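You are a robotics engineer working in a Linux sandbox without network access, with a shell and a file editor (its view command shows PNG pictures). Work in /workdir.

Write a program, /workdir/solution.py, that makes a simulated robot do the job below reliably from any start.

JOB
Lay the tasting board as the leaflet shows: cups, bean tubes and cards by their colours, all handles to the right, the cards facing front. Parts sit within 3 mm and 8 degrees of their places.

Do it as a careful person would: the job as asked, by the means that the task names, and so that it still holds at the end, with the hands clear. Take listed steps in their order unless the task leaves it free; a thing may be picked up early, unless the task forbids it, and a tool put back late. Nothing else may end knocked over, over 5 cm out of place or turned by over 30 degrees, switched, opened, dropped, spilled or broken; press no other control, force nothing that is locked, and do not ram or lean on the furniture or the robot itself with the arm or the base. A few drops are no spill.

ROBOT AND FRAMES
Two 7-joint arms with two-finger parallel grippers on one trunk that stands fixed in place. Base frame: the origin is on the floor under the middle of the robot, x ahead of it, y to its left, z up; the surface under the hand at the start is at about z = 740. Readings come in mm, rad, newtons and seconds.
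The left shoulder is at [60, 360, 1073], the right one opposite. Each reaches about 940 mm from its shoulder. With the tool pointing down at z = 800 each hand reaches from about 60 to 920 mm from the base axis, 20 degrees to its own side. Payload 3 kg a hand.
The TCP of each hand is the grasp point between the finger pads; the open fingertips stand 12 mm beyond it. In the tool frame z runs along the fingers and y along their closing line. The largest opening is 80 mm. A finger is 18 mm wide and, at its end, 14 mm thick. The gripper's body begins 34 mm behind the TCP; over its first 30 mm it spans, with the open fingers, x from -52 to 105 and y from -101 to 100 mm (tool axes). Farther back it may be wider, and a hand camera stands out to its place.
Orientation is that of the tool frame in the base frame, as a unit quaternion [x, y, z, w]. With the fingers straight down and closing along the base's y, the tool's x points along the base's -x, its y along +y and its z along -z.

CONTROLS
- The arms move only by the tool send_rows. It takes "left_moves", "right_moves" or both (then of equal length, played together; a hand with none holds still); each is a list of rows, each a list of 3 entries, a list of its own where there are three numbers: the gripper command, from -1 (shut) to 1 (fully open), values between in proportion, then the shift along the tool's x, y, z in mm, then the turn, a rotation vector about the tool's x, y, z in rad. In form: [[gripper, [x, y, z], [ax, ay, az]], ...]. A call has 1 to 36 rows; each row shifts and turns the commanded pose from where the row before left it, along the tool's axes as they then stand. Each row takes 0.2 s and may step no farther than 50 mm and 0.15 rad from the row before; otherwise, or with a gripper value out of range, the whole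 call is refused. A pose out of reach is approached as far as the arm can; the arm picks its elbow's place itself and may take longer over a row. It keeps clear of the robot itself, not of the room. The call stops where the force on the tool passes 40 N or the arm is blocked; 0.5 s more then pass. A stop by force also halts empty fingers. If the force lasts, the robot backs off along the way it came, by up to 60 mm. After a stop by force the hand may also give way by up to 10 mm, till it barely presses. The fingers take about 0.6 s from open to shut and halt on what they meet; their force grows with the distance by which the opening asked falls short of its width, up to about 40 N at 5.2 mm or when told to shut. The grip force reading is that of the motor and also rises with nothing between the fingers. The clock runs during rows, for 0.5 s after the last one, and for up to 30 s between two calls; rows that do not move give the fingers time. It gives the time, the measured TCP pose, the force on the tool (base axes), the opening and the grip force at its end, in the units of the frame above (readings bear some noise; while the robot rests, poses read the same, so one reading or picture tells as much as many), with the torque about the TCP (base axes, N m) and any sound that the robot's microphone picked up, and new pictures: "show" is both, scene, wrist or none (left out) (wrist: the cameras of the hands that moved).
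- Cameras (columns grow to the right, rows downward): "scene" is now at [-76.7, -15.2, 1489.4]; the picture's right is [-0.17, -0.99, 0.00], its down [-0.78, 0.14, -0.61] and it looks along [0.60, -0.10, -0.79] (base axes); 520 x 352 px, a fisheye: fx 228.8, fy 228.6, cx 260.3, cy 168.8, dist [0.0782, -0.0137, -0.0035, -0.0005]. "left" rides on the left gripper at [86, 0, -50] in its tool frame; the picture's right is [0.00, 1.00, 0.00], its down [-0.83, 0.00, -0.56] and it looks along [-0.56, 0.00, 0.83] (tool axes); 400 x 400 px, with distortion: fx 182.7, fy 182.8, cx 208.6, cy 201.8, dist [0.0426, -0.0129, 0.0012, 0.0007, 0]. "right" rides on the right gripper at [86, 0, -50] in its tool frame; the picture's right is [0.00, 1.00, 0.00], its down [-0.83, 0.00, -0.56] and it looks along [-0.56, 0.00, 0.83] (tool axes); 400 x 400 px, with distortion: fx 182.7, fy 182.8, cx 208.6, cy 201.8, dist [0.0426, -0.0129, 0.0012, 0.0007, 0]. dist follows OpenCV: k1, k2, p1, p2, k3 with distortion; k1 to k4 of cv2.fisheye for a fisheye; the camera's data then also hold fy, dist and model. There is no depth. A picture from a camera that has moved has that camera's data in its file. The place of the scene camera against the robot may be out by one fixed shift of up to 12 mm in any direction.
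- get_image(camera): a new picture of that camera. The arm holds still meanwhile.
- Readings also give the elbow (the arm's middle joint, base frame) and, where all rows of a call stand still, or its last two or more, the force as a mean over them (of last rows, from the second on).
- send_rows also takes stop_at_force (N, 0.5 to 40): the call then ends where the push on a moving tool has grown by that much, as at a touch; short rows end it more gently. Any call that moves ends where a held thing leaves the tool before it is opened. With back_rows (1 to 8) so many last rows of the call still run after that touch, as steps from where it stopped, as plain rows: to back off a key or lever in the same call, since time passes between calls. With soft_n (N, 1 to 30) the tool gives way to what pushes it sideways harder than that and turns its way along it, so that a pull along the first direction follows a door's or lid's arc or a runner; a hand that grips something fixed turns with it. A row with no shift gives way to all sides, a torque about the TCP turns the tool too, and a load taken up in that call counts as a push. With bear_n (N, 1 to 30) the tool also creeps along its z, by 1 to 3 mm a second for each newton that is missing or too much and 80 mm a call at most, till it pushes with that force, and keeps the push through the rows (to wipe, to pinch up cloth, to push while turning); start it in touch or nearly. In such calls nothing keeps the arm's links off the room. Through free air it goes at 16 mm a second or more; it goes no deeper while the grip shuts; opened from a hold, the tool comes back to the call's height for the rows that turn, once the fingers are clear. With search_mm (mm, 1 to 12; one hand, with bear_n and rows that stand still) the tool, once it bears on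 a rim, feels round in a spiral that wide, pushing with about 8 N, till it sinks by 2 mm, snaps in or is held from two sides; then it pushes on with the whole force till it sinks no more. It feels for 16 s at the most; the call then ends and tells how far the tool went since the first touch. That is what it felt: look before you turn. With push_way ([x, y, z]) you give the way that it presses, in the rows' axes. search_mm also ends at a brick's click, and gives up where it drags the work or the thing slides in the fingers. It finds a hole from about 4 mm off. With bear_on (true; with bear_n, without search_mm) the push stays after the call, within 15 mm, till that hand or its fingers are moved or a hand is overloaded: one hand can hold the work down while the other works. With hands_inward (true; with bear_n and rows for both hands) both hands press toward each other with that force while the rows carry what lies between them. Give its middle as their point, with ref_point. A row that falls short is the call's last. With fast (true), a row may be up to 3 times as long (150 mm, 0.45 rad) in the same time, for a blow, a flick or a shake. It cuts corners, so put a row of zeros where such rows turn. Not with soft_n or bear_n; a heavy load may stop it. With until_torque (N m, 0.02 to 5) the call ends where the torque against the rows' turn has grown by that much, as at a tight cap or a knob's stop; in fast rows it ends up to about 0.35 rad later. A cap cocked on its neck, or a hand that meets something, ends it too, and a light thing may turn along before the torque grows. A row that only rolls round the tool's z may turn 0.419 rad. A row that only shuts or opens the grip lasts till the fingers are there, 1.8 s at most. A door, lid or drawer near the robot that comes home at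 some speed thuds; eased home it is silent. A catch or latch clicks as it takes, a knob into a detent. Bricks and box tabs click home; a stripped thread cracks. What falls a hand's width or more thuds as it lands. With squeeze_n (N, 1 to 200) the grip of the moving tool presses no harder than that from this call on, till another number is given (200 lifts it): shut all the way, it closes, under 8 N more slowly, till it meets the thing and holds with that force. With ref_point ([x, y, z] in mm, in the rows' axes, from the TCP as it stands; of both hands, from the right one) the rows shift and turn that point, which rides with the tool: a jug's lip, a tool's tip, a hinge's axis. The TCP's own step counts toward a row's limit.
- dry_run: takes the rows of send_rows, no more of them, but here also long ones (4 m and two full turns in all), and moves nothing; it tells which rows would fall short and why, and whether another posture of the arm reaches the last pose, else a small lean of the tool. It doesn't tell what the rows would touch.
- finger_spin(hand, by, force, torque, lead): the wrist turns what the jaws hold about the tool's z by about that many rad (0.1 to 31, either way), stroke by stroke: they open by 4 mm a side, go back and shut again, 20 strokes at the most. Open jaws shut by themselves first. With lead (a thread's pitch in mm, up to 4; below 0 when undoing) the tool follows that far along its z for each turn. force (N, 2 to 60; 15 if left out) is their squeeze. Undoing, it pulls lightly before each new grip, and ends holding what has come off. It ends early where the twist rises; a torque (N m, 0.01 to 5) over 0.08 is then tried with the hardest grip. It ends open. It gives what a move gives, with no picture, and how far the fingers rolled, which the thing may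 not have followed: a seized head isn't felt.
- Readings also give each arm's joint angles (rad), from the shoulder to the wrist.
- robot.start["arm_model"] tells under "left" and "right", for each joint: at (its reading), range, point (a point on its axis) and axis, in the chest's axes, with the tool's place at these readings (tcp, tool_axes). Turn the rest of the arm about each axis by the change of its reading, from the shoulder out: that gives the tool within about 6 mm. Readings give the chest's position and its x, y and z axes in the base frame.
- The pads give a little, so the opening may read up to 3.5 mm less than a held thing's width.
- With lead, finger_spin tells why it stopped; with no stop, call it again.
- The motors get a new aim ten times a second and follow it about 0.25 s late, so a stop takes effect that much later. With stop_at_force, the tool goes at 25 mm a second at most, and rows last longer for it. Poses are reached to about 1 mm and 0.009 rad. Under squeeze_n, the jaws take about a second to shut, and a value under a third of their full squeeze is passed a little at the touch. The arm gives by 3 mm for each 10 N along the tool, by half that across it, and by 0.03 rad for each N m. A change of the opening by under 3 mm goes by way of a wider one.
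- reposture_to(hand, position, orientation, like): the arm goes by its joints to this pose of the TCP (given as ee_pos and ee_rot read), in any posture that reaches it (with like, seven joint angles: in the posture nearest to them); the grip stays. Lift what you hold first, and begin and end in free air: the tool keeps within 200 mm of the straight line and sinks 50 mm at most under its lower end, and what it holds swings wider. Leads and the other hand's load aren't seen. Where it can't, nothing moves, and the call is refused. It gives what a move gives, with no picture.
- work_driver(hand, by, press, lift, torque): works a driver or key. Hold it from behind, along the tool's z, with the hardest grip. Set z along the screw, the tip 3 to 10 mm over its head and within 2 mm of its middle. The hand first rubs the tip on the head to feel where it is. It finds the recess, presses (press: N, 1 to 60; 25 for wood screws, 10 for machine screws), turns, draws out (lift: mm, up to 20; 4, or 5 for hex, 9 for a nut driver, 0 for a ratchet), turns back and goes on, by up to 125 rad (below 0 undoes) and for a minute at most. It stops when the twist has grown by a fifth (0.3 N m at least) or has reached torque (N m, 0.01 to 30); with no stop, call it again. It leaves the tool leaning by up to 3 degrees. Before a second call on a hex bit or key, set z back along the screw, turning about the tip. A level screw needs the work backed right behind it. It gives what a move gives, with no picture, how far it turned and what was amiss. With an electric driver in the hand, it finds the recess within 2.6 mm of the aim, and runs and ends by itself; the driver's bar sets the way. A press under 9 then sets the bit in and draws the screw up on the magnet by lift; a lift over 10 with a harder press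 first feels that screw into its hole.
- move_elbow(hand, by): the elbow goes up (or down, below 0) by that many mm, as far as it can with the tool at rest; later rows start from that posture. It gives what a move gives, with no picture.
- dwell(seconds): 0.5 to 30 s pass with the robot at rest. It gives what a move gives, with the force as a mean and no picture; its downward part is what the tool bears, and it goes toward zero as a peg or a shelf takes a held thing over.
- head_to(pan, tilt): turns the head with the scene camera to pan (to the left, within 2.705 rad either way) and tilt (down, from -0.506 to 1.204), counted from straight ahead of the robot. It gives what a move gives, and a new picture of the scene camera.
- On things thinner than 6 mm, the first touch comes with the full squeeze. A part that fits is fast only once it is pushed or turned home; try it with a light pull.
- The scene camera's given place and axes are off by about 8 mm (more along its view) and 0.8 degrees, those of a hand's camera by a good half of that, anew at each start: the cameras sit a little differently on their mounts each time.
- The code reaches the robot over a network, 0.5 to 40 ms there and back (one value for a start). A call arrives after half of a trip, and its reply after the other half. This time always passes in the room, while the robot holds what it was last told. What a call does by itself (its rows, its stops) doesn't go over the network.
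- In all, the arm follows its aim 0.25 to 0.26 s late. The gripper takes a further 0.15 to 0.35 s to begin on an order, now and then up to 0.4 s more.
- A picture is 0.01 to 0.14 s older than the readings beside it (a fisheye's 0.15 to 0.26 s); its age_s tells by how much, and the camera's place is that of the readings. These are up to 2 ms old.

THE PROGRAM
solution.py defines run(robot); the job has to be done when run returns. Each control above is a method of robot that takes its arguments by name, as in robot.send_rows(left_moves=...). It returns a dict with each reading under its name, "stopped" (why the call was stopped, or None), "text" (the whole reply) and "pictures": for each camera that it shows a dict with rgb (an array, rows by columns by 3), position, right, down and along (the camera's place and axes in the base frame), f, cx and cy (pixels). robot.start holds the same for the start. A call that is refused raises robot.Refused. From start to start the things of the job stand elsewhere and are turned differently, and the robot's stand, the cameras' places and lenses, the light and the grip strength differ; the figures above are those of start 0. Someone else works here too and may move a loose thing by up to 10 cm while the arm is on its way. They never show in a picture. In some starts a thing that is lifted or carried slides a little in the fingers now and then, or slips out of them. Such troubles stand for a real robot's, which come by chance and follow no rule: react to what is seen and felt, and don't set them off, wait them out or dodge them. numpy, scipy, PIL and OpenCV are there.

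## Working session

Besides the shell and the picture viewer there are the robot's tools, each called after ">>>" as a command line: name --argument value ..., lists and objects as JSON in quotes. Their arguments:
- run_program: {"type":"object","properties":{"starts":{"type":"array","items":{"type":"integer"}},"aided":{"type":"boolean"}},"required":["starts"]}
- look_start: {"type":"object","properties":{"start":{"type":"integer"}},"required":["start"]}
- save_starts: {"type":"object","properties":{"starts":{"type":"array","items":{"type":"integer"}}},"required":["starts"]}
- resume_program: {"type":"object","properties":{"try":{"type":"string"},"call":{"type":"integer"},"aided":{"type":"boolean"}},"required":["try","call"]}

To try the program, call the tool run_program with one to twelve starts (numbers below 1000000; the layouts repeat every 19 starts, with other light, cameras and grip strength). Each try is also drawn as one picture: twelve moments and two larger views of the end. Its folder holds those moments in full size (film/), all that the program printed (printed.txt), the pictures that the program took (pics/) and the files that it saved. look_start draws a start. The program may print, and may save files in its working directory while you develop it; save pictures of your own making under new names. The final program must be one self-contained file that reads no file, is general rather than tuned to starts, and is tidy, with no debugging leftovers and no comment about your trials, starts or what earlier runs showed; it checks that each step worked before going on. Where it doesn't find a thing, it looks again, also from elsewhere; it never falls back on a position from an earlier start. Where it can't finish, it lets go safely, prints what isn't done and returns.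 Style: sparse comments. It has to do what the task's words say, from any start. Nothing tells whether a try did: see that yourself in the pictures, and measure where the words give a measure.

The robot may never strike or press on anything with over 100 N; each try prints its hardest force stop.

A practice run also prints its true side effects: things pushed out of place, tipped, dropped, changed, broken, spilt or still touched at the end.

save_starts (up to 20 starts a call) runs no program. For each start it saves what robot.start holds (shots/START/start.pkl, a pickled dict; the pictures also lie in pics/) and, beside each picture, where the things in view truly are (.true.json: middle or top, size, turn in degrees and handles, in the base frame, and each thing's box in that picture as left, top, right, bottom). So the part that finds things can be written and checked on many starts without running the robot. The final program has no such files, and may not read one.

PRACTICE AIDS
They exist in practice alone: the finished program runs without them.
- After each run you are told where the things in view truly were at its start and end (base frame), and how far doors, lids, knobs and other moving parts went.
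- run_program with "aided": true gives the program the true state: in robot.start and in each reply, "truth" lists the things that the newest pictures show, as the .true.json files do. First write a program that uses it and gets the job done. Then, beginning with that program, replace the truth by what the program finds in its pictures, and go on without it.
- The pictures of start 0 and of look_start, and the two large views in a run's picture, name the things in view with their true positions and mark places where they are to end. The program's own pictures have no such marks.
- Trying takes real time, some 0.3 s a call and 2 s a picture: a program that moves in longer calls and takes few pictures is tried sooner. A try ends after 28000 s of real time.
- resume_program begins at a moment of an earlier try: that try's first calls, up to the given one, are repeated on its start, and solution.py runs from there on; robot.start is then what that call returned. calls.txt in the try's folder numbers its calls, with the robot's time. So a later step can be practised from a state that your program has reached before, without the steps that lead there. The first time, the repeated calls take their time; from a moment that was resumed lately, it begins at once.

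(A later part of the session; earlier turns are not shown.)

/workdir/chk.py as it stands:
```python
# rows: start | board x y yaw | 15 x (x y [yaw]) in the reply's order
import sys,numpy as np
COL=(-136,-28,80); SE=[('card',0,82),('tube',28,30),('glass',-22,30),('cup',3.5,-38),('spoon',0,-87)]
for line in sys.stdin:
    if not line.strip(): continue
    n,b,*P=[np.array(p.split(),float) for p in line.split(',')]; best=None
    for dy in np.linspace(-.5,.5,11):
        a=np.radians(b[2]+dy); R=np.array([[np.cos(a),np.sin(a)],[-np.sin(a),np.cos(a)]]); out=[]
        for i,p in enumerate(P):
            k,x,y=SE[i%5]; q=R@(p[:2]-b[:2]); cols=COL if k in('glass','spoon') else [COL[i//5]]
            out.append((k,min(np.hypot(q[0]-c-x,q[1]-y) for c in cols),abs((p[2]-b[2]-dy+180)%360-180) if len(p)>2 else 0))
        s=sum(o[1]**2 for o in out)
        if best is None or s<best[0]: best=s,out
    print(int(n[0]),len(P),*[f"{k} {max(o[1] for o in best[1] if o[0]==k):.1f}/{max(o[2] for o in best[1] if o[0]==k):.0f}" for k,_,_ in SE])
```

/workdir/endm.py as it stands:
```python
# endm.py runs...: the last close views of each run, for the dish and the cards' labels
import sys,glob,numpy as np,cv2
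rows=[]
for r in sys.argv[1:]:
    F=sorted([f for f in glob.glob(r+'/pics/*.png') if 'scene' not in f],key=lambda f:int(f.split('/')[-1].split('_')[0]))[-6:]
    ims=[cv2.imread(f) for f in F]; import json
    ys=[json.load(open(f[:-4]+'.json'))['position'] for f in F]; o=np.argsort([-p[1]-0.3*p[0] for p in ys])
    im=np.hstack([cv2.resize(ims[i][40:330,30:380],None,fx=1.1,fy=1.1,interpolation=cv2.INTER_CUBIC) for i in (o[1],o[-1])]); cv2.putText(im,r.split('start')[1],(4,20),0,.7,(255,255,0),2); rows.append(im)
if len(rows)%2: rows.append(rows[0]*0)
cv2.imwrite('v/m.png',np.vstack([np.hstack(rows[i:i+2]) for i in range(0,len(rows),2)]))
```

>>> run_program --starts '[117,118,119,120,121,122,123]'

```text
start 117: the program ran to its end; ended at 1288 s after 872 calls; force stops 0; side effects: none; picture: runs/048_start117/film.png
truly, at the start (base frame, mm): tasting board middle [591.0, 111.0, 752.0], turned -92.0 degrees; red origin card middle [576.0, -171.0, 779.0], turned -87.0 degrees; red bean tube middle [690.0, -243.0, 791.0], turned -87.0 degrees; small water glass middle [429.0, 253.0, 776.0], turned 164.0 degrees; red tasting cup middle [661.0, 494.0, 774.0], turned -69.0 degrees; tasting spoon middle [471.0, -315.0, 759.0], turned 3.0 degrees; green origin card middle [695.0, -164.0, 779.0], turned -87.0 degrees; green bean tube middle [480.0, -256.0, 791.0], turned -87.0 degrees; small water glass middle [695.0, 376.0, 784.0], turned 64.0 degrees; green tasting cup middle [472.0, 489.0, 774.0], turned -104.0 degrees; tasting spoon middle [589.0, -308.0, 759.0], turned 3.0 degrees; blue origin card middle [456.0, -178.0, 779.0], turned -87.0 degrees; blue bean tube middle [585.0, -249.0, 791.0], turned -87.0 degrees; small water glass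 middle [438.0, 382.0, 784.0], turned 109.0 degrees; blue tasting cup middle [572.0, 492.0, 774.0], turned -54.0 degrees; tasting spoon middle [707.0, -301.0, 759.0], turned 3.0 degrees
truly, at the end (base frame, mm): tasting board middle [591.0, 111.0, 752.0], turned -92.0 degrees; red origin card middle [679.0, 244.0, 781.0], turned -92.0 degrees; red bean tube middle [626.0, 218.0, 789.0], turned -58.0 degrees; small water glass middle [624.0, 160.0, 790.0], turned 156.0 degrees; red tasting cup middle [559.0, 246.0, 780.0], turned -93.0 degrees; tasting spoon middle [506.0, 143.0, 764.0], turned -92.0 degrees; green origin card middle [674.0, 136.0, 781.0], turned -92.0 degrees; green bean tube middle [621.0, 110.0, 789.0], turned -59.0 degrees; small water glass middle [629.0, 268.0, 790.0], turned 47.0 degrees; green tasting cup middle [555.0, 138.0, 780.0], turned -93.0 degrees; tasting spoon middle [511.0, 252.0, 764.0], turned -92.0 degrees; blue origin card middle [669.0, 27.0, 781.0], turned -92.0 degrees; blue bean tube middle [616.0, 1.0, 789.0], turned -59.0 degrees; small water glass middle [619.0, 52.0, 790.0], turned 77.0 degrees; blue tasting cup middle [550.0, 30.0, 780.0], turned -93.0 degrees; tasting spoon middle [501.0, 36.0, 764.0], turned -92.0 degrees
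the left hand holds nothing
the left arm stopped: stopped in row 11 (left hand): the held thing left the tool; the commanded pose is now the measured one
the blue card may not be where it should be
the left hand holds nothing
the left arm stopped: stopped in row 19 (left hand): the held thing left the tool; the commanded pose is now the measured one
the spoon may not be where it should be
The board is laid.

start 118: the program ran to its end; ended at 966 s after 637 calls; force stops 0; side effects: none; picture: runs/048_start118/film.png
truly, at the start (base frame, mm): tasting board middle [458.0, -84.0, 752.0], turned -90.0 degrees; red origin card middle [445.0, -347.0, 779.0], turned -88.0 degrees; red bean tube middle [557.0, -423.0, 791.0], turned -88.0 degrees; small water glass middle [499.0, 202.0, 784.0], turned 148.0 degrees; red tasting cup middle [510.0, 294.0, 774.0], turned -70.0 degrees; tasting spoon middle [335.0, -488.0, 759.0], turned 2.0 degrees; green origin card middle [565.0, -343.0, 779.0], turned -88.0 degrees; green bean tube middle [347.0, -428.0, 791.0], turned -88.0 degrees; small water glass middle [297.0, 100.0, 776.0], turned -108.0 degrees; green tasting cup middle [332.0, 278.0, 774.0], turned -94.0 degrees; tasting spoon middle [453.0, -484.0, 759.0], turned 2.0 degrees; blue origin card middle [325.0, -350.0, 779.0], turned -88.0 degrees; blue bean tube middle [452.0, -425.0, 791.0], turned -88.0 degrees; small water glass middle [292.0, -92.0, 776.0], turned 84.0 degrees; blue tasting cup middle [420.0, 295.0, 774.0], turned -55.0 degrees; tasting spoon middle [571.0, -481.0, 759.0], turned 2.0 degrees
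truly, at the end (base frame, mm): tasting board middle [458.0, -84.0, 752.0], turned -90.0 degrees; red origin card middle [539.0, 52.0, 781.0], turned -90.0 degrees; red bean tube middle [487.0, 24.0, 789.0], turned -43.0 degrees; small water glass middle [488.0, 74.0, 790.0], turned 134.0 degrees; red tasting cup middle [419.0, 49.0, 780.0], turned -90.0 degrees; tasting spoon middle [370.0, 53.0, 764.0], turned -89.0 degrees; green origin card middle [539.0, -56.0, 781.0], turned -90.0 degrees; green bean tube middle [487.0, -84.0, 789.0], turned -43.0 degrees; small water glass middle [488.0, -142.0, 790.0], turned -152.0 degrees; green tasting cup middle [420.0, -59.0, 780.0], turned -90.0 degrees; tasting spoon middle [372.0, -55.0, 764.0], turned -90.0 degrees; blue origin card middle [540.0, -163.0, 781.0], turned -89.0 degrees; blue bean tube middle [489.0, -192.0, 789.0], turned -58.0 degrees; small water glass middle [488.0, -33.0, 790.0], turned 71.0 degrees; blue tasting cup middle [421.0, -167.0, 780.0], turned -89.0 degrees; tasting spoon middle [372.0, -164.0, 764.0], turned -89.0 degrees
the blue card may not be where it should be
the spoon may not be where it should be
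The board is laid.

start 119: the program ran to its end; ended at 864 s after 564 calls; force stops 0; side effects: none; picture: runs/048_start119/film.png
truly, at the start (base frame, mm): tasting board middle [529.0, 24.0, 752.0], turned -91.0 degrees; red origin card middle [543.0, -246.0, 779.0], turned -92.0 degrees; red bean tube middle [670.0, -345.0, 791.0], turned -151.0 degrees; small water glass middle [743.0, 366.0, 776.0], turned -45.0 degrees; red tasting cup middle [590.0, 410.0, 774.0], turned -102.0 degrees; tasting spoon middle [426.0, -380.0, 759.0], turned -2.0 degrees; green origin card middle [663.0, -250.0, 779.0], turned -92.0 degrees; green bean tube middle [441.0, -321.0, 791.0], turned -92.0 degrees; small water glass middle [467.0, 312.0, 784.0], turned -176.0 degrees; green tasting cup middle [395.0, 410.0, 774.0], turned -104.0 degrees; tasting spoon middle [543.0, -384.0, 759.0], turned -2.0 degrees; blue origin card middle [423.0, -241.0, 779.0], turned -92.0 degrees; blue bean tube middle [546.0, -325.0, 791.0], turned -92.0 degrees; small water glass middle [574.0, 308.0, 784.0], turned 38.0 degrees; blue tasting cup middle [494.0, 413.0, 774.0], turned -54.0 degrees; tasting spoon middle [661.0, -388.0, 759.0], turned -2.0 degrees
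truly, at the end (base frame, mm): tasting board middle [529.0, 24.0, 752.0], turned -91.0 degrees; red origin card middle [612.0, 160.0, 781.0], turned -91.0 degrees; red bean tube middle [560.0, 133.0, 789.0], turned -107.0 degrees; small water glass middle [558.0, -35.0, 790.0], turned -92.0 degrees; red tasting cup middle [492.0, 157.0, 780.0], turned -91.0 degrees; tasting spoon middle [443.0, 160.0, 764.0], turned -91.0 degrees; green origin card middle [611.0, 51.0, 781.0], turned -90.0 degrees; green bean tube middle [559.0, 24.0, 789.0], turned -63.0 degrees; small water glass middle [560.0, 73.0, 790.0], turned 154.0 degrees; green tasting cup middle [491.0, 49.0, 780.0], turned -91.0 degrees; tasting spoon middle [441.0, 53.0, 764.0], turned -90.0 degrees; blue origin card middle [610.0, -56.0, 781.0], turned -91.0 degrees; blue bean tube middle [557.0, -84.0, 789.0], turned -62.0 degrees; small water glass middle [561.0, 181.0, 790.0], turned 23.0 degrees; blue tasting cup middle [490.0, -59.0, 780.0], turned -91.0 degrees; tasting spoon middle [441.0, -55.0, 764.0], turned -91.0 degrees
The board is laid.

start 120: the program ran to its end; ended at 883 s after 599 calls; force stops 0; side effects: none; picture: runs/048_start120/film.png
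truly, at the start (base frame, mm): tasting board middle [660.0, -37.0, 752.0], turned -86.0 degrees; red origin card middle [636.0, -315.0, 779.0], turned -91.0 degrees; red bean tube middle [744.0, -396.0, 791.0], turned -91.0 degrees; small water glass middle [488.0, 139.0, 761.0], turned -13.0 degrees; red tasting cup middle [697.0, 359.0, 774.0], turned -70.0 degrees; tasting spoon middle [520.0, -451.0, 759.0], turned -1.0 degrees; green origin card middle [755.0, -318.0, 779.0], turned -91.0 degrees; green bean tube middle [534.0, -392.0, 791.0], turned -91.0 degrees; small water glass middle [491.0, 52.0, 776.0], turned -150.0 degrees; green tasting cup middle [502.0, 348.0, 774.0], turned -83.0 degrees; tasting spoon middle [638.0, -453.0, 759.0], turned -1.0 degrees; blue origin card middle [516.0, -313.0, 779.0], turned -91.0 degrees; blue bean tube middle [639.0, -394.0, 791.0], turned -91.0 degrees; small water glass middle [674.0, 257.0, 784.0], turned -90.0 degrees; blue tasting cup middle [607.0, 360.0, 774.0], turned -55.0 degrees; tasting spoon middle [756.0, -456.0, 759.0], turned -1.0 degrees
truly, at the end (base frame, mm): tasting board middle [660.0, -38.0, 752.0], turned -86.0 degrees; red origin card middle [732.0, 104.0, 781.0], turned -87.0 degrees; red bean tube middle [683.0, 72.0, 789.0], turned -57.0 degrees; small water glass middle [693.0, -93.0, 790.0], turned -45.0 degrees; red tasting cup middle [613.0, 93.0, 780.0], turned -86.0 degrees; tasting spoon middle [563.0, 93.0, 764.0], turned -86.0 degrees; green origin card middle [740.0, -5.0, 781.0], turned -87.0 degrees; green bean tube middle [689.0, -36.0, 789.0], turned -58.0 degrees; small water glass middle [687.0, 14.0, 790.0], turned -146.0 degrees; green tasting cup middle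 [620.0, -15.0, 780.0], turned -86.0 degrees; tasting spoon middle [570.0, -17.0, 764.0], turned -86.0 degrees; blue origin card middle [746.0, -113.0, 781.0], turned -86.0 degrees; blue bean tube middle [695.0, -144.0, 789.0], turned -74.0 degrees; small water glass middle [679.0, 121.0, 790.0], turned -101.0 degrees; blue tasting cup middle [627.0, -123.0, 780.0], turned -84.0 degrees; tasting spoon middle [578.0, -122.0, 764.0], turned -86.0 degrees
the green card may not be where it should be
the spoon may not be where it should be
The board is laid.

start 121: the program ran to its end; ended at 1004 s after 666 calls; force stops 0; side effects: none; picture: runs/048_start121/film.png
truly, at the start (base frame, mm): tasting board middle [653.0, 21.0, 752.0], turned -93.0 degrees; red origin card middle [617.0, -268.0, 779.0], turned -90.0 degrees; red bean tube middle [728.0, -347.0, 791.0], turned -90.0 degrees; small water glass middle [524.0, 309.0, 784.0], turned -85.0 degrees; red tasting cup middle [700.0, 428.0, 774.0], turned -65.0 degrees; tasting spoon middle [505.0, -407.0, 759.0], turned 0.0 degrees; green origin card middle [737.0, -268.0, 779.0], turned -90.0 degrees; green bean tube middle [518.0, -348.0, 791.0], turned -90.0 degrees; small water glass middle [622.0, 318.0, 784.0], turned 156.0 degrees; green tasting cup middle [512.0, 410.0, 774.0], turned -100.0 degrees; tasting spoon middle [623.0, -406.0, 759.0], turned 0.0 degrees; blue origin card middle [497.0, -269.0, 779.0], turned -90.0 degrees; blue bean tube middle [623.0, -347.0, 791.0], turned -90.0 degrees; small water glass middle [478.0, 194.0, 776.0], turned -15.0 degrees; blue tasting cup middle [611.0, 420.0, 774.0], turned -50.0 degrees; tasting spoon middle [741.0, -406.0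, 759.0], turned 0.0 degrees
truly, at the end (base frame, mm): tasting board middle [653.0, 21.0, 752.0], turned -92.0 degrees; red origin card middle [741.0, 153.0, 781.0], turned -92.0 degrees; red bean tube middle [687.0, 129.0, 789.0], turned -47.0 degrees; small water glass middle [681.0, -38.0, 790.0], turned -118.0 degrees; red tasting cup middle [620.0, 156.0, 780.0], turned -93.0 degrees; tasting spoon middle [567.0, 54.0, 764.0], turned -93.0 degrees; green origin card middle [736.0, 46.0, 781.0], turned -92.0 degrees; green bean tube middle [683.0, 20.0, 789.0], turned -62.0 degrees; small water glass middle [690.0, 177.0, 790.0], turned 138.0 degrees; green tasting cup middle [616.0, 48.0, 780.0], turned -92.0 degrees; tasting spoon middle [572.0, 161.0, 764.0], turned -92.0 degrees; blue origin card middle [731.0, -61.0, 781.0], turned -92.0 degrees; blue bean tube middle [678.0, -88.0, 789.0], turned -63.0 degrees; small water glass middle [685.0, 69.0, 790.0], turned -17.0 degrees; blue tasting cup middle [611.0, -60.0, 780.0], turned -93.0 degrees; tasting spoon middle [562.0, -54.0, 764.0], turned -93.0 degrees
the red card may not be where it should be
the glass may not be where it should be
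the glass may not be where it should be
The board is laid.

start 122: the program ran to its end; ended at 964 s after 629 calls; force stops 0; side effects: none; picture: runs/048_start122/film.png
truly, at the start (base frame, mm): tasting board middle [494.0, -56.0, 752.0], turned -90.0 degrees; red origin card middle [490.0, -316.0, 779.0], turned -90.0 degrees; red bean tube middle [580.0, -412.0, 791.0], turned -126.0 degrees; small water glass middle [408.0, 230.0, 784.0], turned -35.0 degrees; red tasting cup middle [546.0, 353.0, 774.0], turned -68.0 degrees; tasting spoon middle [377.0, -454.0, 759.0], turned 0.0 degrees; green origin card middle [610.0, -316.0, 779.0], turned -90.0 degrees; green bean tube middle [390.0, -395.0, 791.0], turned -90.0 degrees; small water glass middle [337.0, -90.0, 776.0], turned 173.0 degrees; green tasting cup middle [357.0, 344.0, 774.0], turned -103.0 degrees; tasting spoon middle [495.0, -454.0, 759.0], turned 0.0 degrees; blue origin card middle [370.0, -316.0, 779.0], turned -90.0 degrees; blue bean tube middle [495.0, -395.0, 791.0], turned -90.0 degrees; small water glass middle [719.0, 216.0, 776.0], turned -127.0 degrees; blue tasting cup middle [456.0, 350.0, 774.0], turned -53.0 degrees; tasting spoon middle [613.0, -454.0, 759.0], turned 0.0 degrees
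truly, at the end (base frame, mm): tasting board middle [494.0, -56.0, 752.0], turned -90.0 degrees; red origin card middle [576.0, 80.0, 781.0], turned -90.0 degrees; red bean tube middle [524.0, 53.0, 789.0], turned -81.0 degrees; small water glass middle [524.0, 102.0, 790.0], turned -50.0 degrees; red tasting cup middle [456.0, 78.0, 780.0], turned -90.0 degrees; tasting spoon middle [407.0, 81.0, 764.0], turned -90.0 degrees; green origin card middle [576.0, -27.0, 781.0], turned -90.0 degrees; green bean tube middle [524.0, -54.0, 789.0], turned -45.0 degrees; small water glass middle [524.0, -5.0, 790.0], turned 174.0 degrees; green tasting cup middle [456.0, -30.0, 780.0], turned -90.0 degrees; tasting spoon middle [407.0, -27.0, 764.0], turned -90.0 degrees; blue origin card middle [576.0, -136.0, 781.0], turned -90.0 degrees; blue bean tube middle [524.0, -163.0, 789.0], turned -60.0 degrees; small water glass middle [524.0, -113.0, 790.0], turned -156.0 degrees; blue tasting cup middle [456.0, -138.0, 780.0], turned -90.0 degrees; tasting spoon middle [407.0, -135.0, 764.0], turned -90.0 degrees
the blue card may not be where it should be
the glass may not be where it should be
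The board is laid.

start 123: the program ran to its end; ended at 857 s after 559 calls; force stops 0; side effects: none; picture: runs/048_start123/film.png
truly, at the start (base frame, mm): tasting board middle [481.0, -7.0, 752.0], turned -90.0 degrees; red origin card middle [490.0, -266.0, 779.0], turned -90.0 degrees; red bean tube middle [600.0, -345.0, 791.0], turned -90.0 degrees; small water glass middle [309.0, 294.0, 784.0], turned 57.0 degrees; red tasting cup middle [534.0, 402.0, 774.0], turned -70.0 degrees; tasting spoon middle [377.0, -404.0, 759.0], turned 0.0 degrees; green origin card middle [610.0, -266.0, 779.0], turned -90.0 degrees; green bean tube middle [390.0, -345.0, 791.0], turned -90.0 degrees; small water glass middle [318.0, 146.0, 776.0], turned -6.0 degrees; green tasting cup middle [345.0, 403.0, 774.0], turned -105.0 degrees; tasting spoon middle [495.0, -404.0, 759.0], turned 0.0 degrees; blue origin card middle [370.0, -266.0, 779.0], turned -90.0 degrees; blue bean tube middle [495.0, -345.0, 791.0], turned -90.0 degrees; small water glass middle [694.0, 282.0, 776.0], turned -170.0 degrees; blue tasting cup middle [444.0, 403.0, 774.0], turned -55.0 degrees; tasting spoon middle [613.0, -404.0, 759.0], turned 0.0 degrees
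truly, at the end (base frame, mm): tasting board middle [481.0, -7.0, 752.0], turned -90.0 degrees; red origin card middle [562.0, 129.0, 781.0], turned -90.0 degrees; red bean tube middle [510.0, 100.0, 789.0], turned -45.0 degrees; small water glass middle [512.0, -65.0, 790.0], turned 12.0 degrees; red tasting cup middle [442.0, 126.0, 780.0], turned -90.0 degrees; tasting spoon middle [395.0, 130.0, 764.0], turned -91.0 degrees; green origin card middle [562.0, 21.0, 781.0], turned -90.0 degrees; green bean tube middle [511.0, -7.0, 789.0], turned -60.0 degrees; small water glass middle [510.0, 151.0, 790.0], turned 10.0 degrees; green tasting cup middle [443.0, 18.0, 780.0], turned -90.0 degrees; tasting spoon middle [394.0, 21.0, 764.0], turned -89.0 degrees; blue origin card middle [563.0, -87.0, 781.0], turned -89.0 degrees; blue bean tube middle [511.0, -116.0, 789.0], turned -60.0 degrees; small water glass middle [511.0, 43.0, 790.0], turned 160.0 degrees; blue tasting cup middle [443.0, -90.0, 780.0], turned -90.0 degrees; tasting spoon middle [394.0, -87.0, 764.0], turned -90.0 degrees
the glass may not be where it should be
The board is laid.
```

```bash
cd /workdir && python chk.py <<'E'
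117,591 111 -92,679 244 -92,626 218,624 160,559 246 -93,506 143 -92,674 136 -92,621 110,629 268,555 138 -93,511 252 -92,669 27 -92,616 1,619 52,550 30 -93,501 36 -92
118,458 -84 -90,539 52 -90,487 24,488 74,419 49 -90,370 53 -89,539 -56 -90,487 -84,488 -142,420 -59 -90,372 -55 -90,540 -163 -89,489 -192,488 -33,421 -167 -89,372 -164 -89
119,529 24 -91,612 160 -91,560 133,558 -35,492 157 -91,443 160 -91,611 51 -90,559 24,560 73,491 49 -91,441 53 -90,610 -56 -91,557 -84,561 181,490 -59 -91,441 -55 -91
120,660 -38 -86,732 104 -87,683 72,693 -93,613 93 -86,563 93 -86,740 -5 -87,689 -36,687 14,620 -15 -86,570 -17 -86,746 -113 -86,695 -144,679 121,627 -123 -84,578 -122 -86
121,653 21 -92,741 153 -92,687 129,681 -38,620 156 -93,567 54 -93,736 46 -92,683 20,690 177,616 48 -92,572 161 -92,731 -61 -92,678 -88,685 69,611 -60 -93,562 -54 -93
122,494 -56 -90,576 80 -90,524 53,524 102,456 78 -90,407 81 -90,576 -27 -90,524 -54,524 -5,456 -30 -90,407 -27 -90,576 -136 -90,524 -163,524 -113,456 -138 -90,407 -135 -90
123,481 -7 -90,562 129 -90,510 100,512 -65,442 126 -90,395 130 -91,562 21 -90,511 -7,510 151,443 18 -90,394 21 -89,563 -87 -89,511 -116,511 43,443 -90 -90,394 -87 -90
E
python endm.py runs/048_*
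```

```text
117 15 card 0.7/0 tube 0.8/0 glass 1.2/0 cup 1.2/0 spoon 1.7/0
118 15 card 0.9/1 tube 1.0/0 glass 0.9/0 cup 0.9/1 spoon 1.7/1
119 15 card 0.8/0 tube 1.3/0 glass 1.0/0 cup 0.3/0 spoon 1.3/0
120 15 card 1.4/1 tube 1.9/0 glass 1.2/0 cup 1.3/2 spoon 1.9/0
121 15 card 1.6/0 tube 1.6/0 glass 0.7/0 cup 1.3/0 spoon 1.3/0
122 15 card 1.1/0 tube 2.1/0 glass 1.1/0 cup 1.5/0 spoon 0.9/0
123 15 card 1.0/1 tube 1.3/0 glass 0.9/0 cup 1.0/0 spoon 1.7/1
```

View /workdir/v/m.png

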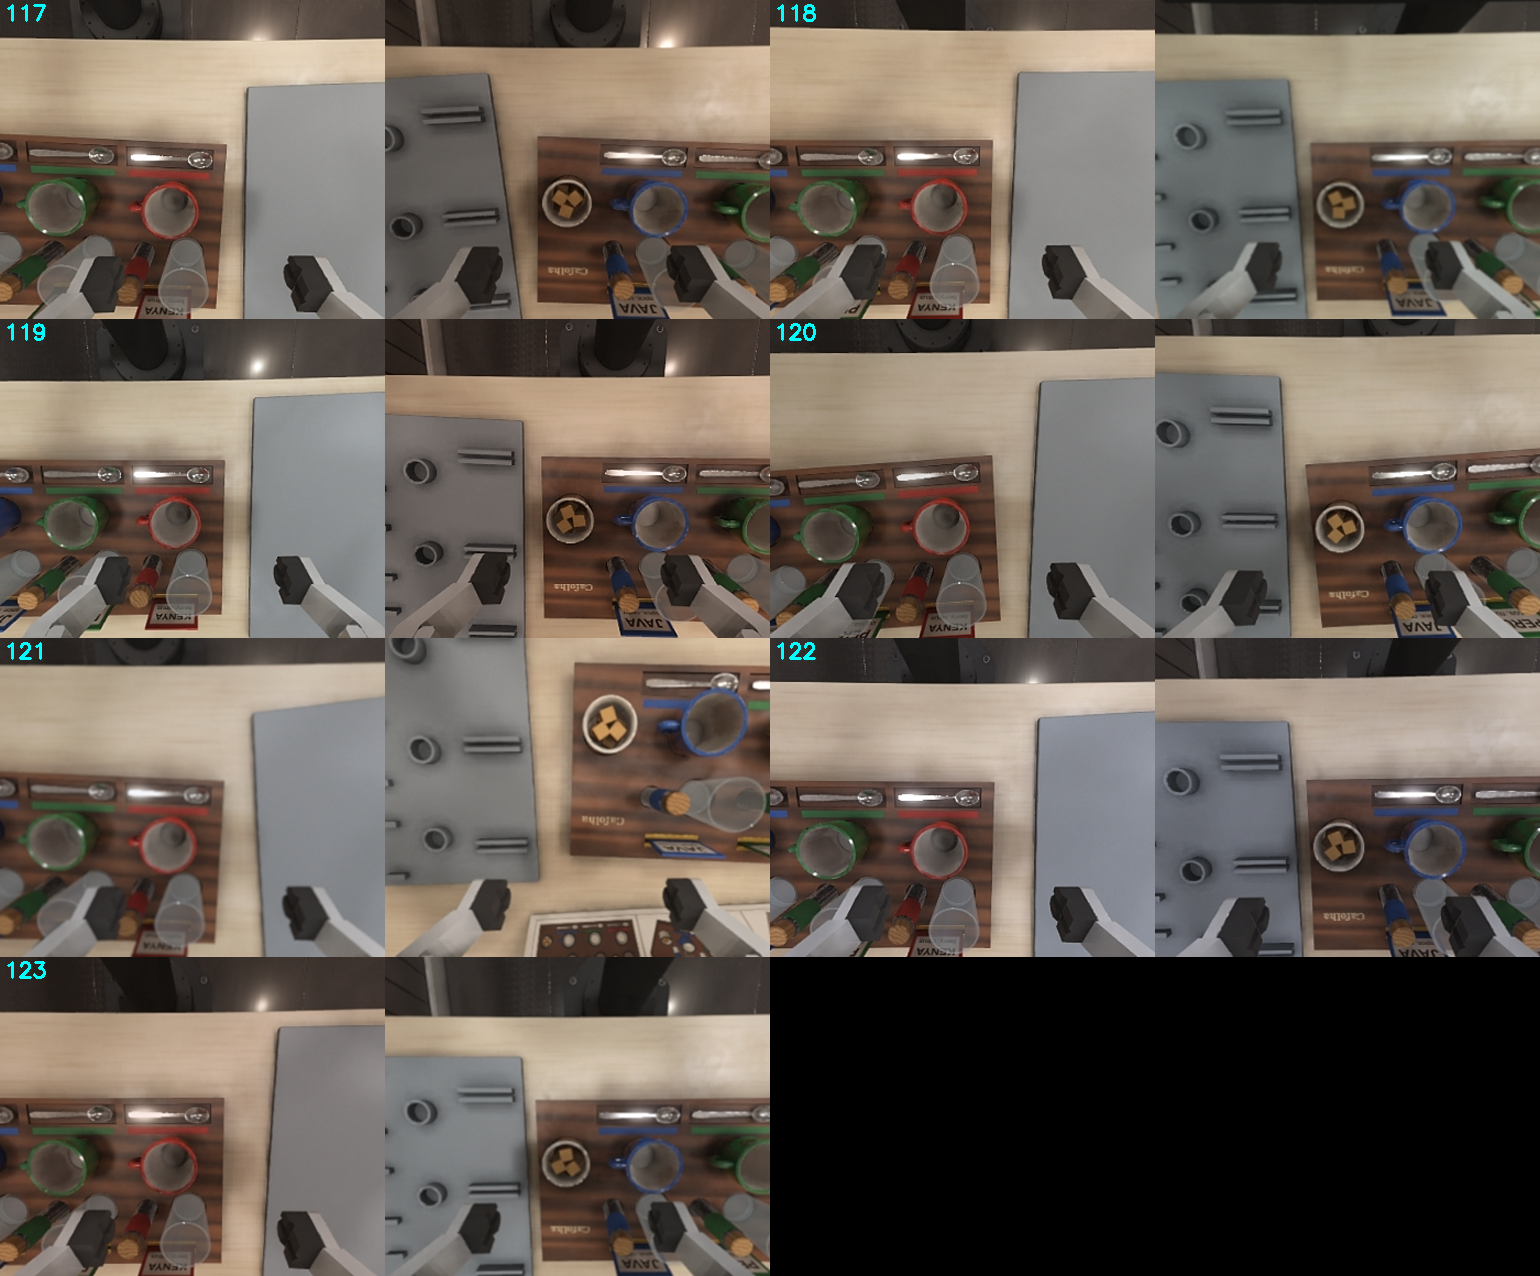

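View /workdir/runs/048_start117/film.png

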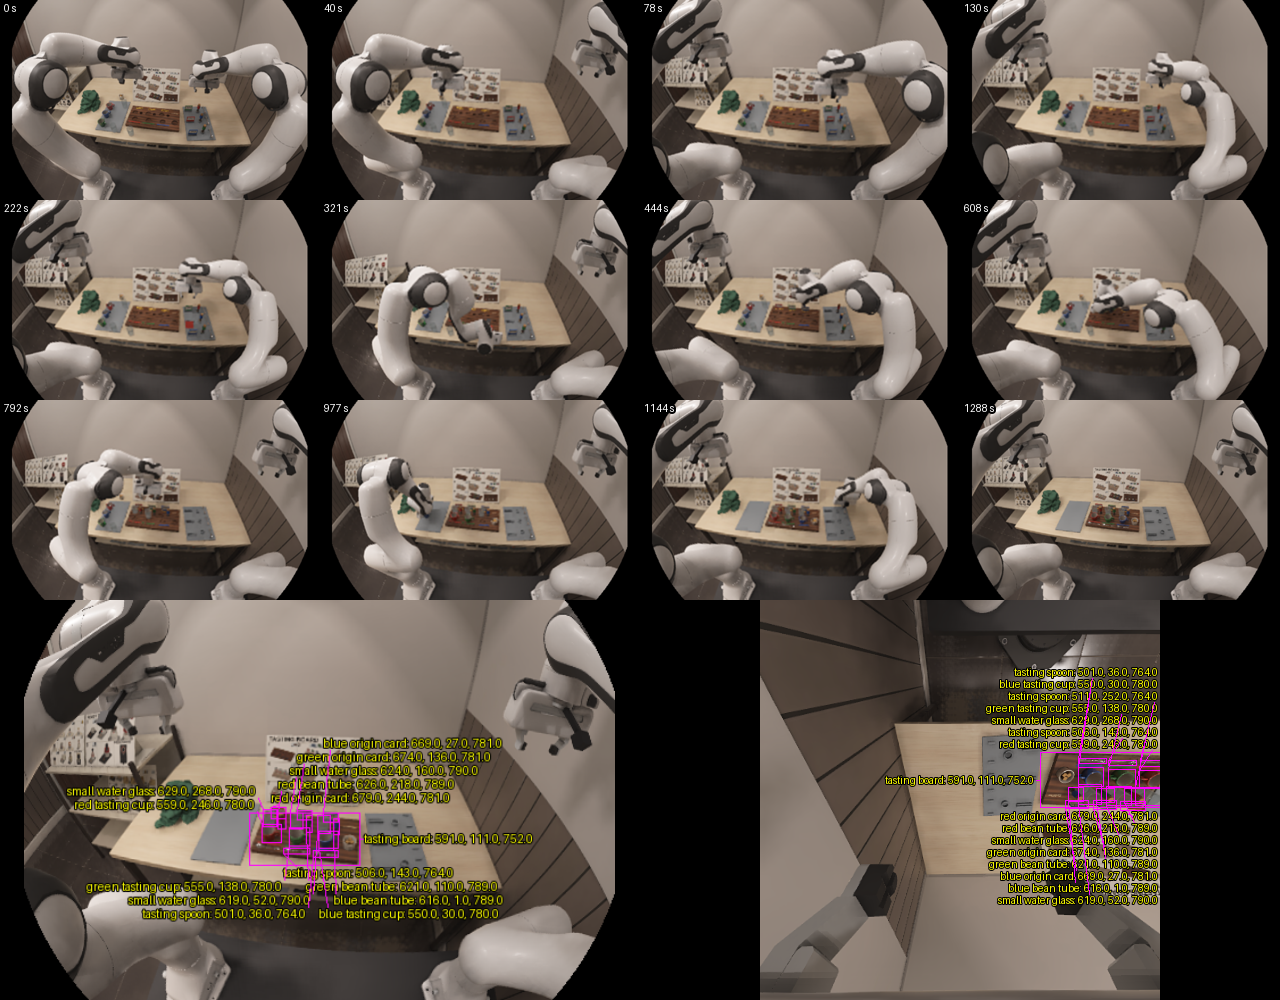

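```bash
cd /workdir && rm -rf runs/048_*/pics; cmp solution.py clean.py && echo clean
```

```text
clean
```

>>> run_program --starts '[124,125,126,127,128,129]'

```text
start 124: the program ran to its end; ended at 867 s after 574 calls; force stops 0; side effects: none; picture: runs/049_start124/film.png
truly, at the start (base frame, mm): tasting board middle [610.0, -40.0, 752.0], turned -90.0 degrees; red origin card middle [600.0, -322.0, 779.0], turned -89.0 degrees; red bean tube middle [711.0, -398.0, 791.0], turned -89.0 degrees; small water glass middle [485.0, 207.0, 784.0], turned 15.0 degrees; red tasting cup middle [660.0, 337.0, 774.0], turned -73.0 degrees; tasting spoon middle [490.0, -463.0, 759.0], turned 1.0 degrees; green origin card middle [720.0, -319.0, 779.0], turned -89.0 degrees; green bean tube middle [501.0, -403.0, 791.0], turned -89.0 degrees; small water glass middle [427.0, -9.0, 776.0], turned 26.0 degrees; green tasting cup middle [471.0, 347.0, 774.0], turned -108.0 degrees; tasting spoon middle [608.0, -460.0, 759.0], turned 1.0 degrees; blue origin card middle [480.0, -325.0, 779.0], turned -89.0 degrees; blue bean tube middle [606.0, -401.0, 791.0], turned -89.0 degrees; small water glass middle [631.0, 236.0, 784.0], turned -93.0 degrees; blue tasting cup middle [570.0, 343.0, 774.0], turned -58.0 degrees; tasting spoon middle [726.0, -457.0, 759.0], turned 1.0 degrees
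truly, at the end (base frame, mm): tasting board middle [610.0, -40.0, 752.0], turned -90.0 degrees; red origin card middle [691.0, 97.0, 781.0], turned -90.0 degrees; red bean tube middle [640.0, 69.0, 789.0], turned -43.0 degrees; small water glass middle [639.0, -98.0, 790.0], turned 0.0 degrees; red tasting cup middle [572.0, 93.0, 780.0], turned -90.0 degrees; tasting spoon middle [522.0, 96.0, 764.0], turned -90.0 degrees; green origin card middle [692.0, -11.0, 781.0], turned -90.0 degrees; green bean tube middle [640.0, -39.0, 789.0], turned -58.0 degrees; small water glass middle [640.0, 10.0, 790.0], turned 41.0 degrees; green tasting cup middle [572.0, -15.0, 780.0], turned -90.0 degrees; tasting spoon middle [523.0, -11.0, 764.0], turned -90.0 degrees; blue origin card middle [692.0, -120.0, 781.0], turned -90.0 degrees; blue bean tube middle [641.0, -147.0, 789.0], turned -59.0 degrees; small water glass middle [639.0, 118.0, 790.0], turned -108.0 degrees; blue tasting cup middle [572.0, -122.0, 780.0], turned -90.0 degrees; tasting spoon middle [522.0, -119.0, 764.0], turned -90.0 degrees
The board is laid.

start 125: the program ran to its end; ended at 923 s after 600 calls; force stops 0; side effects: none; picture: runs/049_start125/film.png
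truly, at the start (base frame, mm): tasting board middle [664.0, -95.0, 752.0], turned -91.0 degrees; red origin card middle [630.0, -361.0, 779.0], turned -92.0 degrees; red bean tube middle [738.0, -443.0, 791.0], turned -92.0 degrees; small water glass middle [534.0, 392.0, 776.0], turned 161.0 degrees; red tasting cup middle [709.0, 282.0, 774.0], turned -69.0 degrees; tasting spoon middle [513.0, -496.0, 759.0], turned -2.0 degrees; green origin card middle [750.0, -364.0, 779.0], turned -92.0 degrees; green bean tube middle [528.0, -437.0, 791.0], turned -92.0 degrees; small water glass middle [812.0, 211.0, 784.0], turned 39.0 degrees; green tasting cup middle [520.0, 277.0, 774.0], turned -104.0 degrees; tasting spoon middle [631.0, -499.0, 759.0], turned -2.0 degrees; blue origin card middle [510.0, -358.0, 779.0], turned -92.0 degrees; blue bean tube middle [633.0, -440.0, 791.0], turned -92.0 degrees; small water glass middle [722.0, 154.0, 784.0], turned -8.0 degrees; blue tasting cup middle [619.0, 281.0, 774.0], turned -54.0 degrees; tasting spoon middle [749.0, -502.0, 759.0], turned -2.0 degrees
truly, at the end (base frame, mm): tasting board middle [664.0, -95.0, 752.0], turned -91.0 degrees; red origin card middle [748.0, 40.0, 781.0], turned -91.0 degrees; red bean tube middle [697.0, 12.0, 789.0], turned -48.0 degrees; small water glass middle [692.0, -153.0, 790.0], turned 115.0 degrees; red tasting cup middle [629.0, 39.0, 780.0], turned -91.0 degrees; tasting spoon middle [581.0, 44.0, 764.0], turned -91.0 degrees; green origin card middle [746.0, -69.0, 781.0], turned -91.0 degrees; green bean tube middle [695.0, -95.0, 789.0], turned -62.0 degrees; small water glass middle [695.0, -45.0, 790.0], turned 8.0 degrees; green tasting cup middle [627.0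, -69.0, 780.0], turned -91.0 degrees; tasting spoon middle [577.0, -64.0, 764.0], turned -91.0 degrees; blue origin card middle [744.0, -176.0, 781.0], turned -91.0 degrees; blue bean tube middle [693.0, -203.0, 789.0], turned -63.0 degrees; small water glass middle [697.0, 62.0, 790.0], turned -23.0 degrees; blue tasting cup middle [625.0, -177.0, 780.0], turned -91.0 degrees; tasting spoon middle [575.0, -173.0, 764.0], turned -91.0 degrees
the dish may not be where it should be
the red cup may not be where it should be
The board is laid.

start 126: the program ran to its end; ended at 1755 s after 1171 calls; force stops 0; side effects: none; picture: runs/049_start126/film.png
truly, at the start (base frame, mm): tasting board middle [513.0, 4.0, 752.0], turned -84.0 degrees; red origin card middle [528.0, -272.0, 779.0], turned -87.0 degrees; red bean tube middle [642.0, -345.0, 791.0], turned -87.0 degrees; small water glass middle [788.0, 359.0, 762.0], turned -83.0 degrees; red tasting cup middle [610.0, 394.0, 774.0], turned -70.0 degrees; tasting spoon middle [422.0, -416.0, 759.0], turned 3.0 degrees; green origin card middle [648.0, -266.0, 779.0], turned -87.0 degrees; green bean tube middle [432.0, -356.0, 791.0], turned -87.0 degrees; small water glass middle [470.0, 581.0, 776.0], turned -165.0 degrees; green tasting cup middle [421.0, 394.0, 774.0], turned -105.0 degrees; tasting spoon middle [540.0, -410.0, 759.0], turned 3.0 degrees; blue origin card middle [408.0, -278.0, 779.0], turned -87.0 degrees; blue bean tube middle [537.0, -351.0, 791.0], turned -87.0 degrees; small water glass middle [610.0, 286.0, 784.0], turned -74.0 degrees; blue tasting cup middle [520.0, 395.0, 774.0], turned -55.0 degrees; tasting spoon middle [658.0, -403.0, 759.0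], turned 3.0 degrees
truly, at the end (base frame, mm): tasting board middle [513.0, 4.0, 752.0], turned -84.0 degrees; red origin card middle [580.0, 148.0, 781.0], turned -84.0 degrees; red bean tube middle [551.0, 135.0, 775.0], turned -18.0 degrees; small water glass middle [548.0, -50.0, 790.0], turned -64.0 degrees; red tasting cup middle [462.0, 133.0, 780.0], turned -85.0 degrees; tasting spoon middle [413.0, 132.0, 764.0], turned -84.0 degrees; green origin card middle [592.0, 39.0, 781.0], turned -84.0 degrees; green bean tube middle [542.0, 7.0, 789.0], turned -51.0 degrees; small water glass middle [537.0, 57.0, 790.0], turned 141.0 degrees; green tasting cup middle [473.0, 25.0, 780.0], turned -85.0 degrees; tasting spoon middle [423.0, 24.0, 764.0], turned -85.0 degrees; blue origin card middle [601.0, -67.0, 781.0], turned -84.0 degrees; blue bean tube middle [553.0, -100.0, 789.0], turned -66.0 degrees; small water glass middle [527.0, 164.0, 790.0], turned -83.0 degrees; blue tasting cup middle [483.0, -82.0, 780.0], turned -84.0 degrees; tasting spoon middle [435.0, -83.0, 764.0], turned -85.0 degrees
the right hand holds nothing
the right arm stopped: stopped in row 32 (right hand): the held thing left the tool; the commanded pose is now the measured one
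no way was found to move the red card
no way was found to move the red card
no way was found to move the red card
no way was found to move the red card
no way was found to move the red card
no way was found to move the red card
no way was found to move the red card
no way was found to move the red card
Not done: tube of the red column

start 127: the program ran to its end; ended at 886 s after 573 calls; force stops 0; side effects: none; picture: runs/049_start127/film.png
truly, at the start (base frame, mm): tasting board middle [530.0, 118.0, 752.0], turned 98.0 degrees; red origin card middle [475.0, -164.0, 779.0], turned -93.0 degrees; red bean tube middle [581.0, -248.0, 791.0], turned -93.0 degrees; small water glass middle [334.0, 236.0, 776.0], turned -109.0 degrees; red tasting cup middle [560.0, 494.0, 774.0], turned -70.0 degrees; tasting spoon middle [356.0, -297.0, 759.0], turned -3.0 degrees; green origin card middle [595.0, -170.0, 779.0], turned -93.0 degrees; green bean tube middle [371.0, -239.0, 791.0], turned -93.0 degrees; small water glass middle [719.0, 493.0, 776.0], turned -139.0 degrees; green tasting cup middle [371.0, 493.0, 774.0], turned -105.0 degrees; tasting spoon middle [473.0, -302.0, 759.0], turned -3.0 degrees; blue origin card middle [355.0, -159.0, 779.0], turned -93.0 degrees; blue bean tube middle [476.0, -243.0, 791.0], turned -93.0 degrees; small water glass middle [343.0, 76.0, 776.0], turned 118.0 degrees; blue tasting cup middle [470.0, 495.0, 774.0], turned -55.0 degrees; tasting spoon middle [591.0, -308.0, 759.0], turned -3.0 degrees
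truly, at the end (base frame, mm): tasting board middle [530.0, 118.0, 752.0], turned 98.0 degrees; red origin card middle [469.0, -27.0, 781.0], turned 98.0 degrees; red bean tube middle [515.0, 8.0, 789.0], turned -70.0 degrees; small water glass middle [507.0, 64.0, 790.0], turned -130.0 degrees; red tasting cup middle [585.0, -9.0, 780.0], turned 98.0 degrees; tasting spoon middle [605.0, 209.0, 764.0], turned 98.0 degrees; green origin card middle [453.0, 80.0, 781.0], turned 97.0 degrees; green bean tube middle [501.0, 113.0, 789.0], turned -70.0 degrees; small water glass middle [492.0, 171.0, 790.0], turned -177.0 degrees; green tasting cup middle [571.0, 98.0, 780.0], turned 98.0 degrees; tasting spoon middle [619.0, 103.0, 764.0], turned 99.0 degrees; blue origin card middle [438.0, 187.0, 781.0], turned 98.0 degrees; blue bean tube middle [486.0, 222.0, 789.0], turned -55.0 degrees; small water glass middle [521.0, -43.0, 790.0], turned 126.0 degrees; blue tasting cup middle [556.0, 205.0, 780.0], turned 98.0 degrees; tasting spoon middle [635.0, -6.0, 764.0], turned 98.0 degrees
The board is laid.

start 128: the program ran to its end; ended at 982 s after 662 calls; force stops 0; side effects: none; picture: runs/049_start128/film.png
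truly, at the start (base frame, mm): tasting board middle [610.0, -40.0, 752.0], turned -90.0 degrees; red origin card middle [595.0, -311.0, 779.0], turned -93.0 degrees; red bean tube middle [701.0, -395.0, 791.0], turned -93.0 degrees; small water glass middle [448.0, -131.0, 776.0], turned 161.0 degrees; red tasting cup middle [682.0, 349.0, 774.0], turned -68.0 degrees; tasting spoon middle [475.0, -443.0, 759.0], turned -3.0 degrees; green origin card middle [715.0, -317.0, 779.0], turned -93.0 degrees; green bean tube middle [491.0, -385.0, 791.0], turned -93.0 degrees; small water glass middle [814.0, 217.0, 776.0], turned -65.0 degrees; green tasting cup middle [472.0, 366.0, 774.0], turned 143.0 degrees; tasting spoon middle [593.0, -449.0, 759.0], turned -3.0 degrees; blue origin card middle [475.0, -305.0, 779.0], turned -93.0 degrees; blue bean tube middle [596.0, -390.0, 791.0], turned -93.0 degrees; small water glass middle [444.0, 66.0, 776.0], turned 23.0 degrees; blue tasting cup middle [592.0, 347.0, 774.0], turned -53.0 degrees; tasting spoon middle [711.0, -455.0, 759.0], turned -3.0 degrees
truly, at the end (base frame, mm): tasting board middle [610.0, -40.0, 752.0], turned -90.0 degrees; red origin card middle [692.0, 95.0, 781.0], turned -89.0 degrees; red bean tube middle [640.0, 68.0, 789.0], turned -48.0 degrees; small water glass middle [640.0, -97.0, 790.0], turned 146.0 degrees; red tasting cup middle [572.0, 93.0, 780.0], turned -90.0 degrees; tasting spoon middle [524.0, 96.0, 764.0], turned -90.0 degrees; green origin card middle [691.0, -12.0, 781.0], turned -90.0 degrees; green bean tube middle [639.0, -40.0, 789.0], turned -63.0 degrees; small water glass middle [640.0, 119.0, 790.0], turned -79.0 degrees; green tasting cup middle [571.0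, -15.0, 780.0], turned -95.0 degrees; tasting spoon middle [523.0, -11.0, 764.0], turned -90.0 degrees; blue origin card middle [692.0, -120.0, 781.0], turned -90.0 degrees; blue bean tube middle [641.0, -148.0, 789.0], turned -62.0 degrees; small water glass middle [641.0, 10.0, 790.0], turned 11.0 degrees; blue tasting cup middle [572.0, -123.0, 780.0], turned -91.0 degrees; tasting spoon middle [524.0, -119.0, 764.0], turned -89.0 degrees
the glass may not be where it should be
the dish may not be where it should be
the dish may not be where it should be
The board is laid.

start 129: the program ran to its end; ended at 912 s after 581 calls; force stops 0; side effects: none; picture: runs/049_start129/film.png
truly, at the start (base frame, mm): tasting board middle [623.0, -90.0, 752.0], turned 99.0 degrees; red origin card middle [609.0, -363.0, 779.0], turned -90.0 degrees; red bean tube middle [719.0, -441.0, 791.0], turned -90.0 degrees; small water glass middle [435.0, 179.0, 784.0], turned 59.0 degrees; red tasting cup middle [665.0, 309.0, 774.0], turned -73.0 degrees; tasting spoon middle [496.0, -501.0, 759.0], turned 0.0 degrees; green origin card middle [729.0, -362.0, 779.0], turned -90.0 degrees; green bean tube middle [509.0, -442.0, 791.0], turned -90.0 degrees; small water glass middle [555.0, 212.0, 784.0], turned -93.0 degrees; green tasting cup middle [476.0, 317.0, 774.0], turned -108.0 degrees; tasting spoon middle [614.0, -501.0, 759.0], turned 0.0 degrees; blue origin card middle [489.0, -363.0, 779.0], turned -90.0 degrees; blue bean tube middle [614.0, -442.0, 791.0], turned -90.0 degrees; small water glass middle [637.0, 208.0, 784.0], turned -93.0 degrees; blue tasting cup middle [575.0, 314.0, 774.0], turned -58.0 degrees; tasting spoon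 middle [732.0, -500.0, 759.0], turned 0.0 degrees
truly, at the end (base frame, mm): tasting board middle [623.0, -90.0, 752.0], turned 99.0 degrees; red origin card middle [564.0, -237.0, 781.0], turned 99.0 degrees; red bean tube middle [611.0, -201.0, 789.0], turned -65.0 degrees; small water glass middle [583.0, -37.0, 790.0], turned 39.0 degrees; red tasting cup middle [682.0, -215.0, 780.0], turned 99.0 degrees; tasting spoon middle [696.0, 2.0, 764.0], turned 100.0 degrees; green origin card middle [547.0, -130.0, 781.0], turned 99.0 degrees; green bean tube middle [594.0, -95.0, 789.0], turned -50.0 degrees; small water glass middle [601.0, -144.0, 790.0], turned -129.0 degrees; green tasting cup middle [665.0, -109.0, 780.0], turned 99.0 degrees; tasting spoon middle [713.0, -104.0, 764.0], turned 99.0 degrees; blue origin card middle [529.0, -25.0, 781.0], turned 100.0 degrees; blue bean tube middle [576.0, 13.0, 789.0], turned -50.0 degrees; small water glass middle [618.0, -250.0, 790.0], turned -98.0 degrees; blue tasting cup middle [647.0, -2.0, 780.0], turned 99.0 degrees; tasting spoon middle [731.0, -211.0, 764.0], turned 99.0 degrees
The board is laid.
```

```bash
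cd /workdir; python chk.py <<'E'
124,610 -40 -90,691 97 -90,640 69,639 -98,572 93 -90,522 96 -90,692 -11 -90,640 -39,640 10,572 -15 -90,523 -11 -90,692 -120 -90,641 -147,639 118,572 -122 -90,522 -119 -90
125,664 -95 -91,748 40 -91,697 12,692 -153,629 39 -91,581 44 -91,746 -69 -91,695 -95,695 -45,627 -69 -91,577 -64 -91,744 -176 -91,693 -203,697 62,625 -177 -91,575 -173 -91
127,530 118 98,469 -27 98,515 8,507 64,585 -9 98,605 209 98,453 80 97,501 113,492 171,571 98 98,619 103 99,438 187 98,486 222,521 -43,556 205 98,635 -6 98
128,610 -40 -90,692 95 -89,640 68,640 -97,572 93 -90,524 96 -90,691 -12 -90,639 -40,640 119,571 -15 -95,523 -11 -90,692 -120 -90,641 -148,641 10,572 -123 -91,524 -119 -89
129,623 -90 99,564 -237 99,611 -201,583 -37,682 -215 99,696 2 100,547 -130 99,594 -95,601 -144,665 -109 99,713 -104 99,529 -25 100,576 13,618 -250,647 -2 99,731 -211 99
E
python endm.py runs/049_*; ls runs/049_start126/pics | wc -l; grep -n "left the tool" runs/049_start126/calls.txt | head; sed -n 1,5p runs/049_start126/calls.txt
```

```text
124 15 card 1.1/0 tube 1.2/0 glass 1.1/0 cup 1.6/0 spoon 1.6/0
125 15 card 1.1/0 tube 1.4/0 glass 1.0/0 cup 1.0/0 spoon 1.7/0
127 15 card 2.2/1 tube 1.2/0 glass 0.7/0 cup 1.0/0 spoon 1.5/1
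128 15 card 1.1/1 tube 1.2/0 glass 1.1/0 cup 1.1/5 spoon 1.4/1
129 15 card 0.9/1 tube 1.2/0 glass 1.2/0 cup 1.1/0 spoon 0.9/1
748
1 4.7 s send_rows
2 7.0 s send_rows
3 9.2 s send_rows
4 11.3 s send_rows
5 13.7 s send_rows
```

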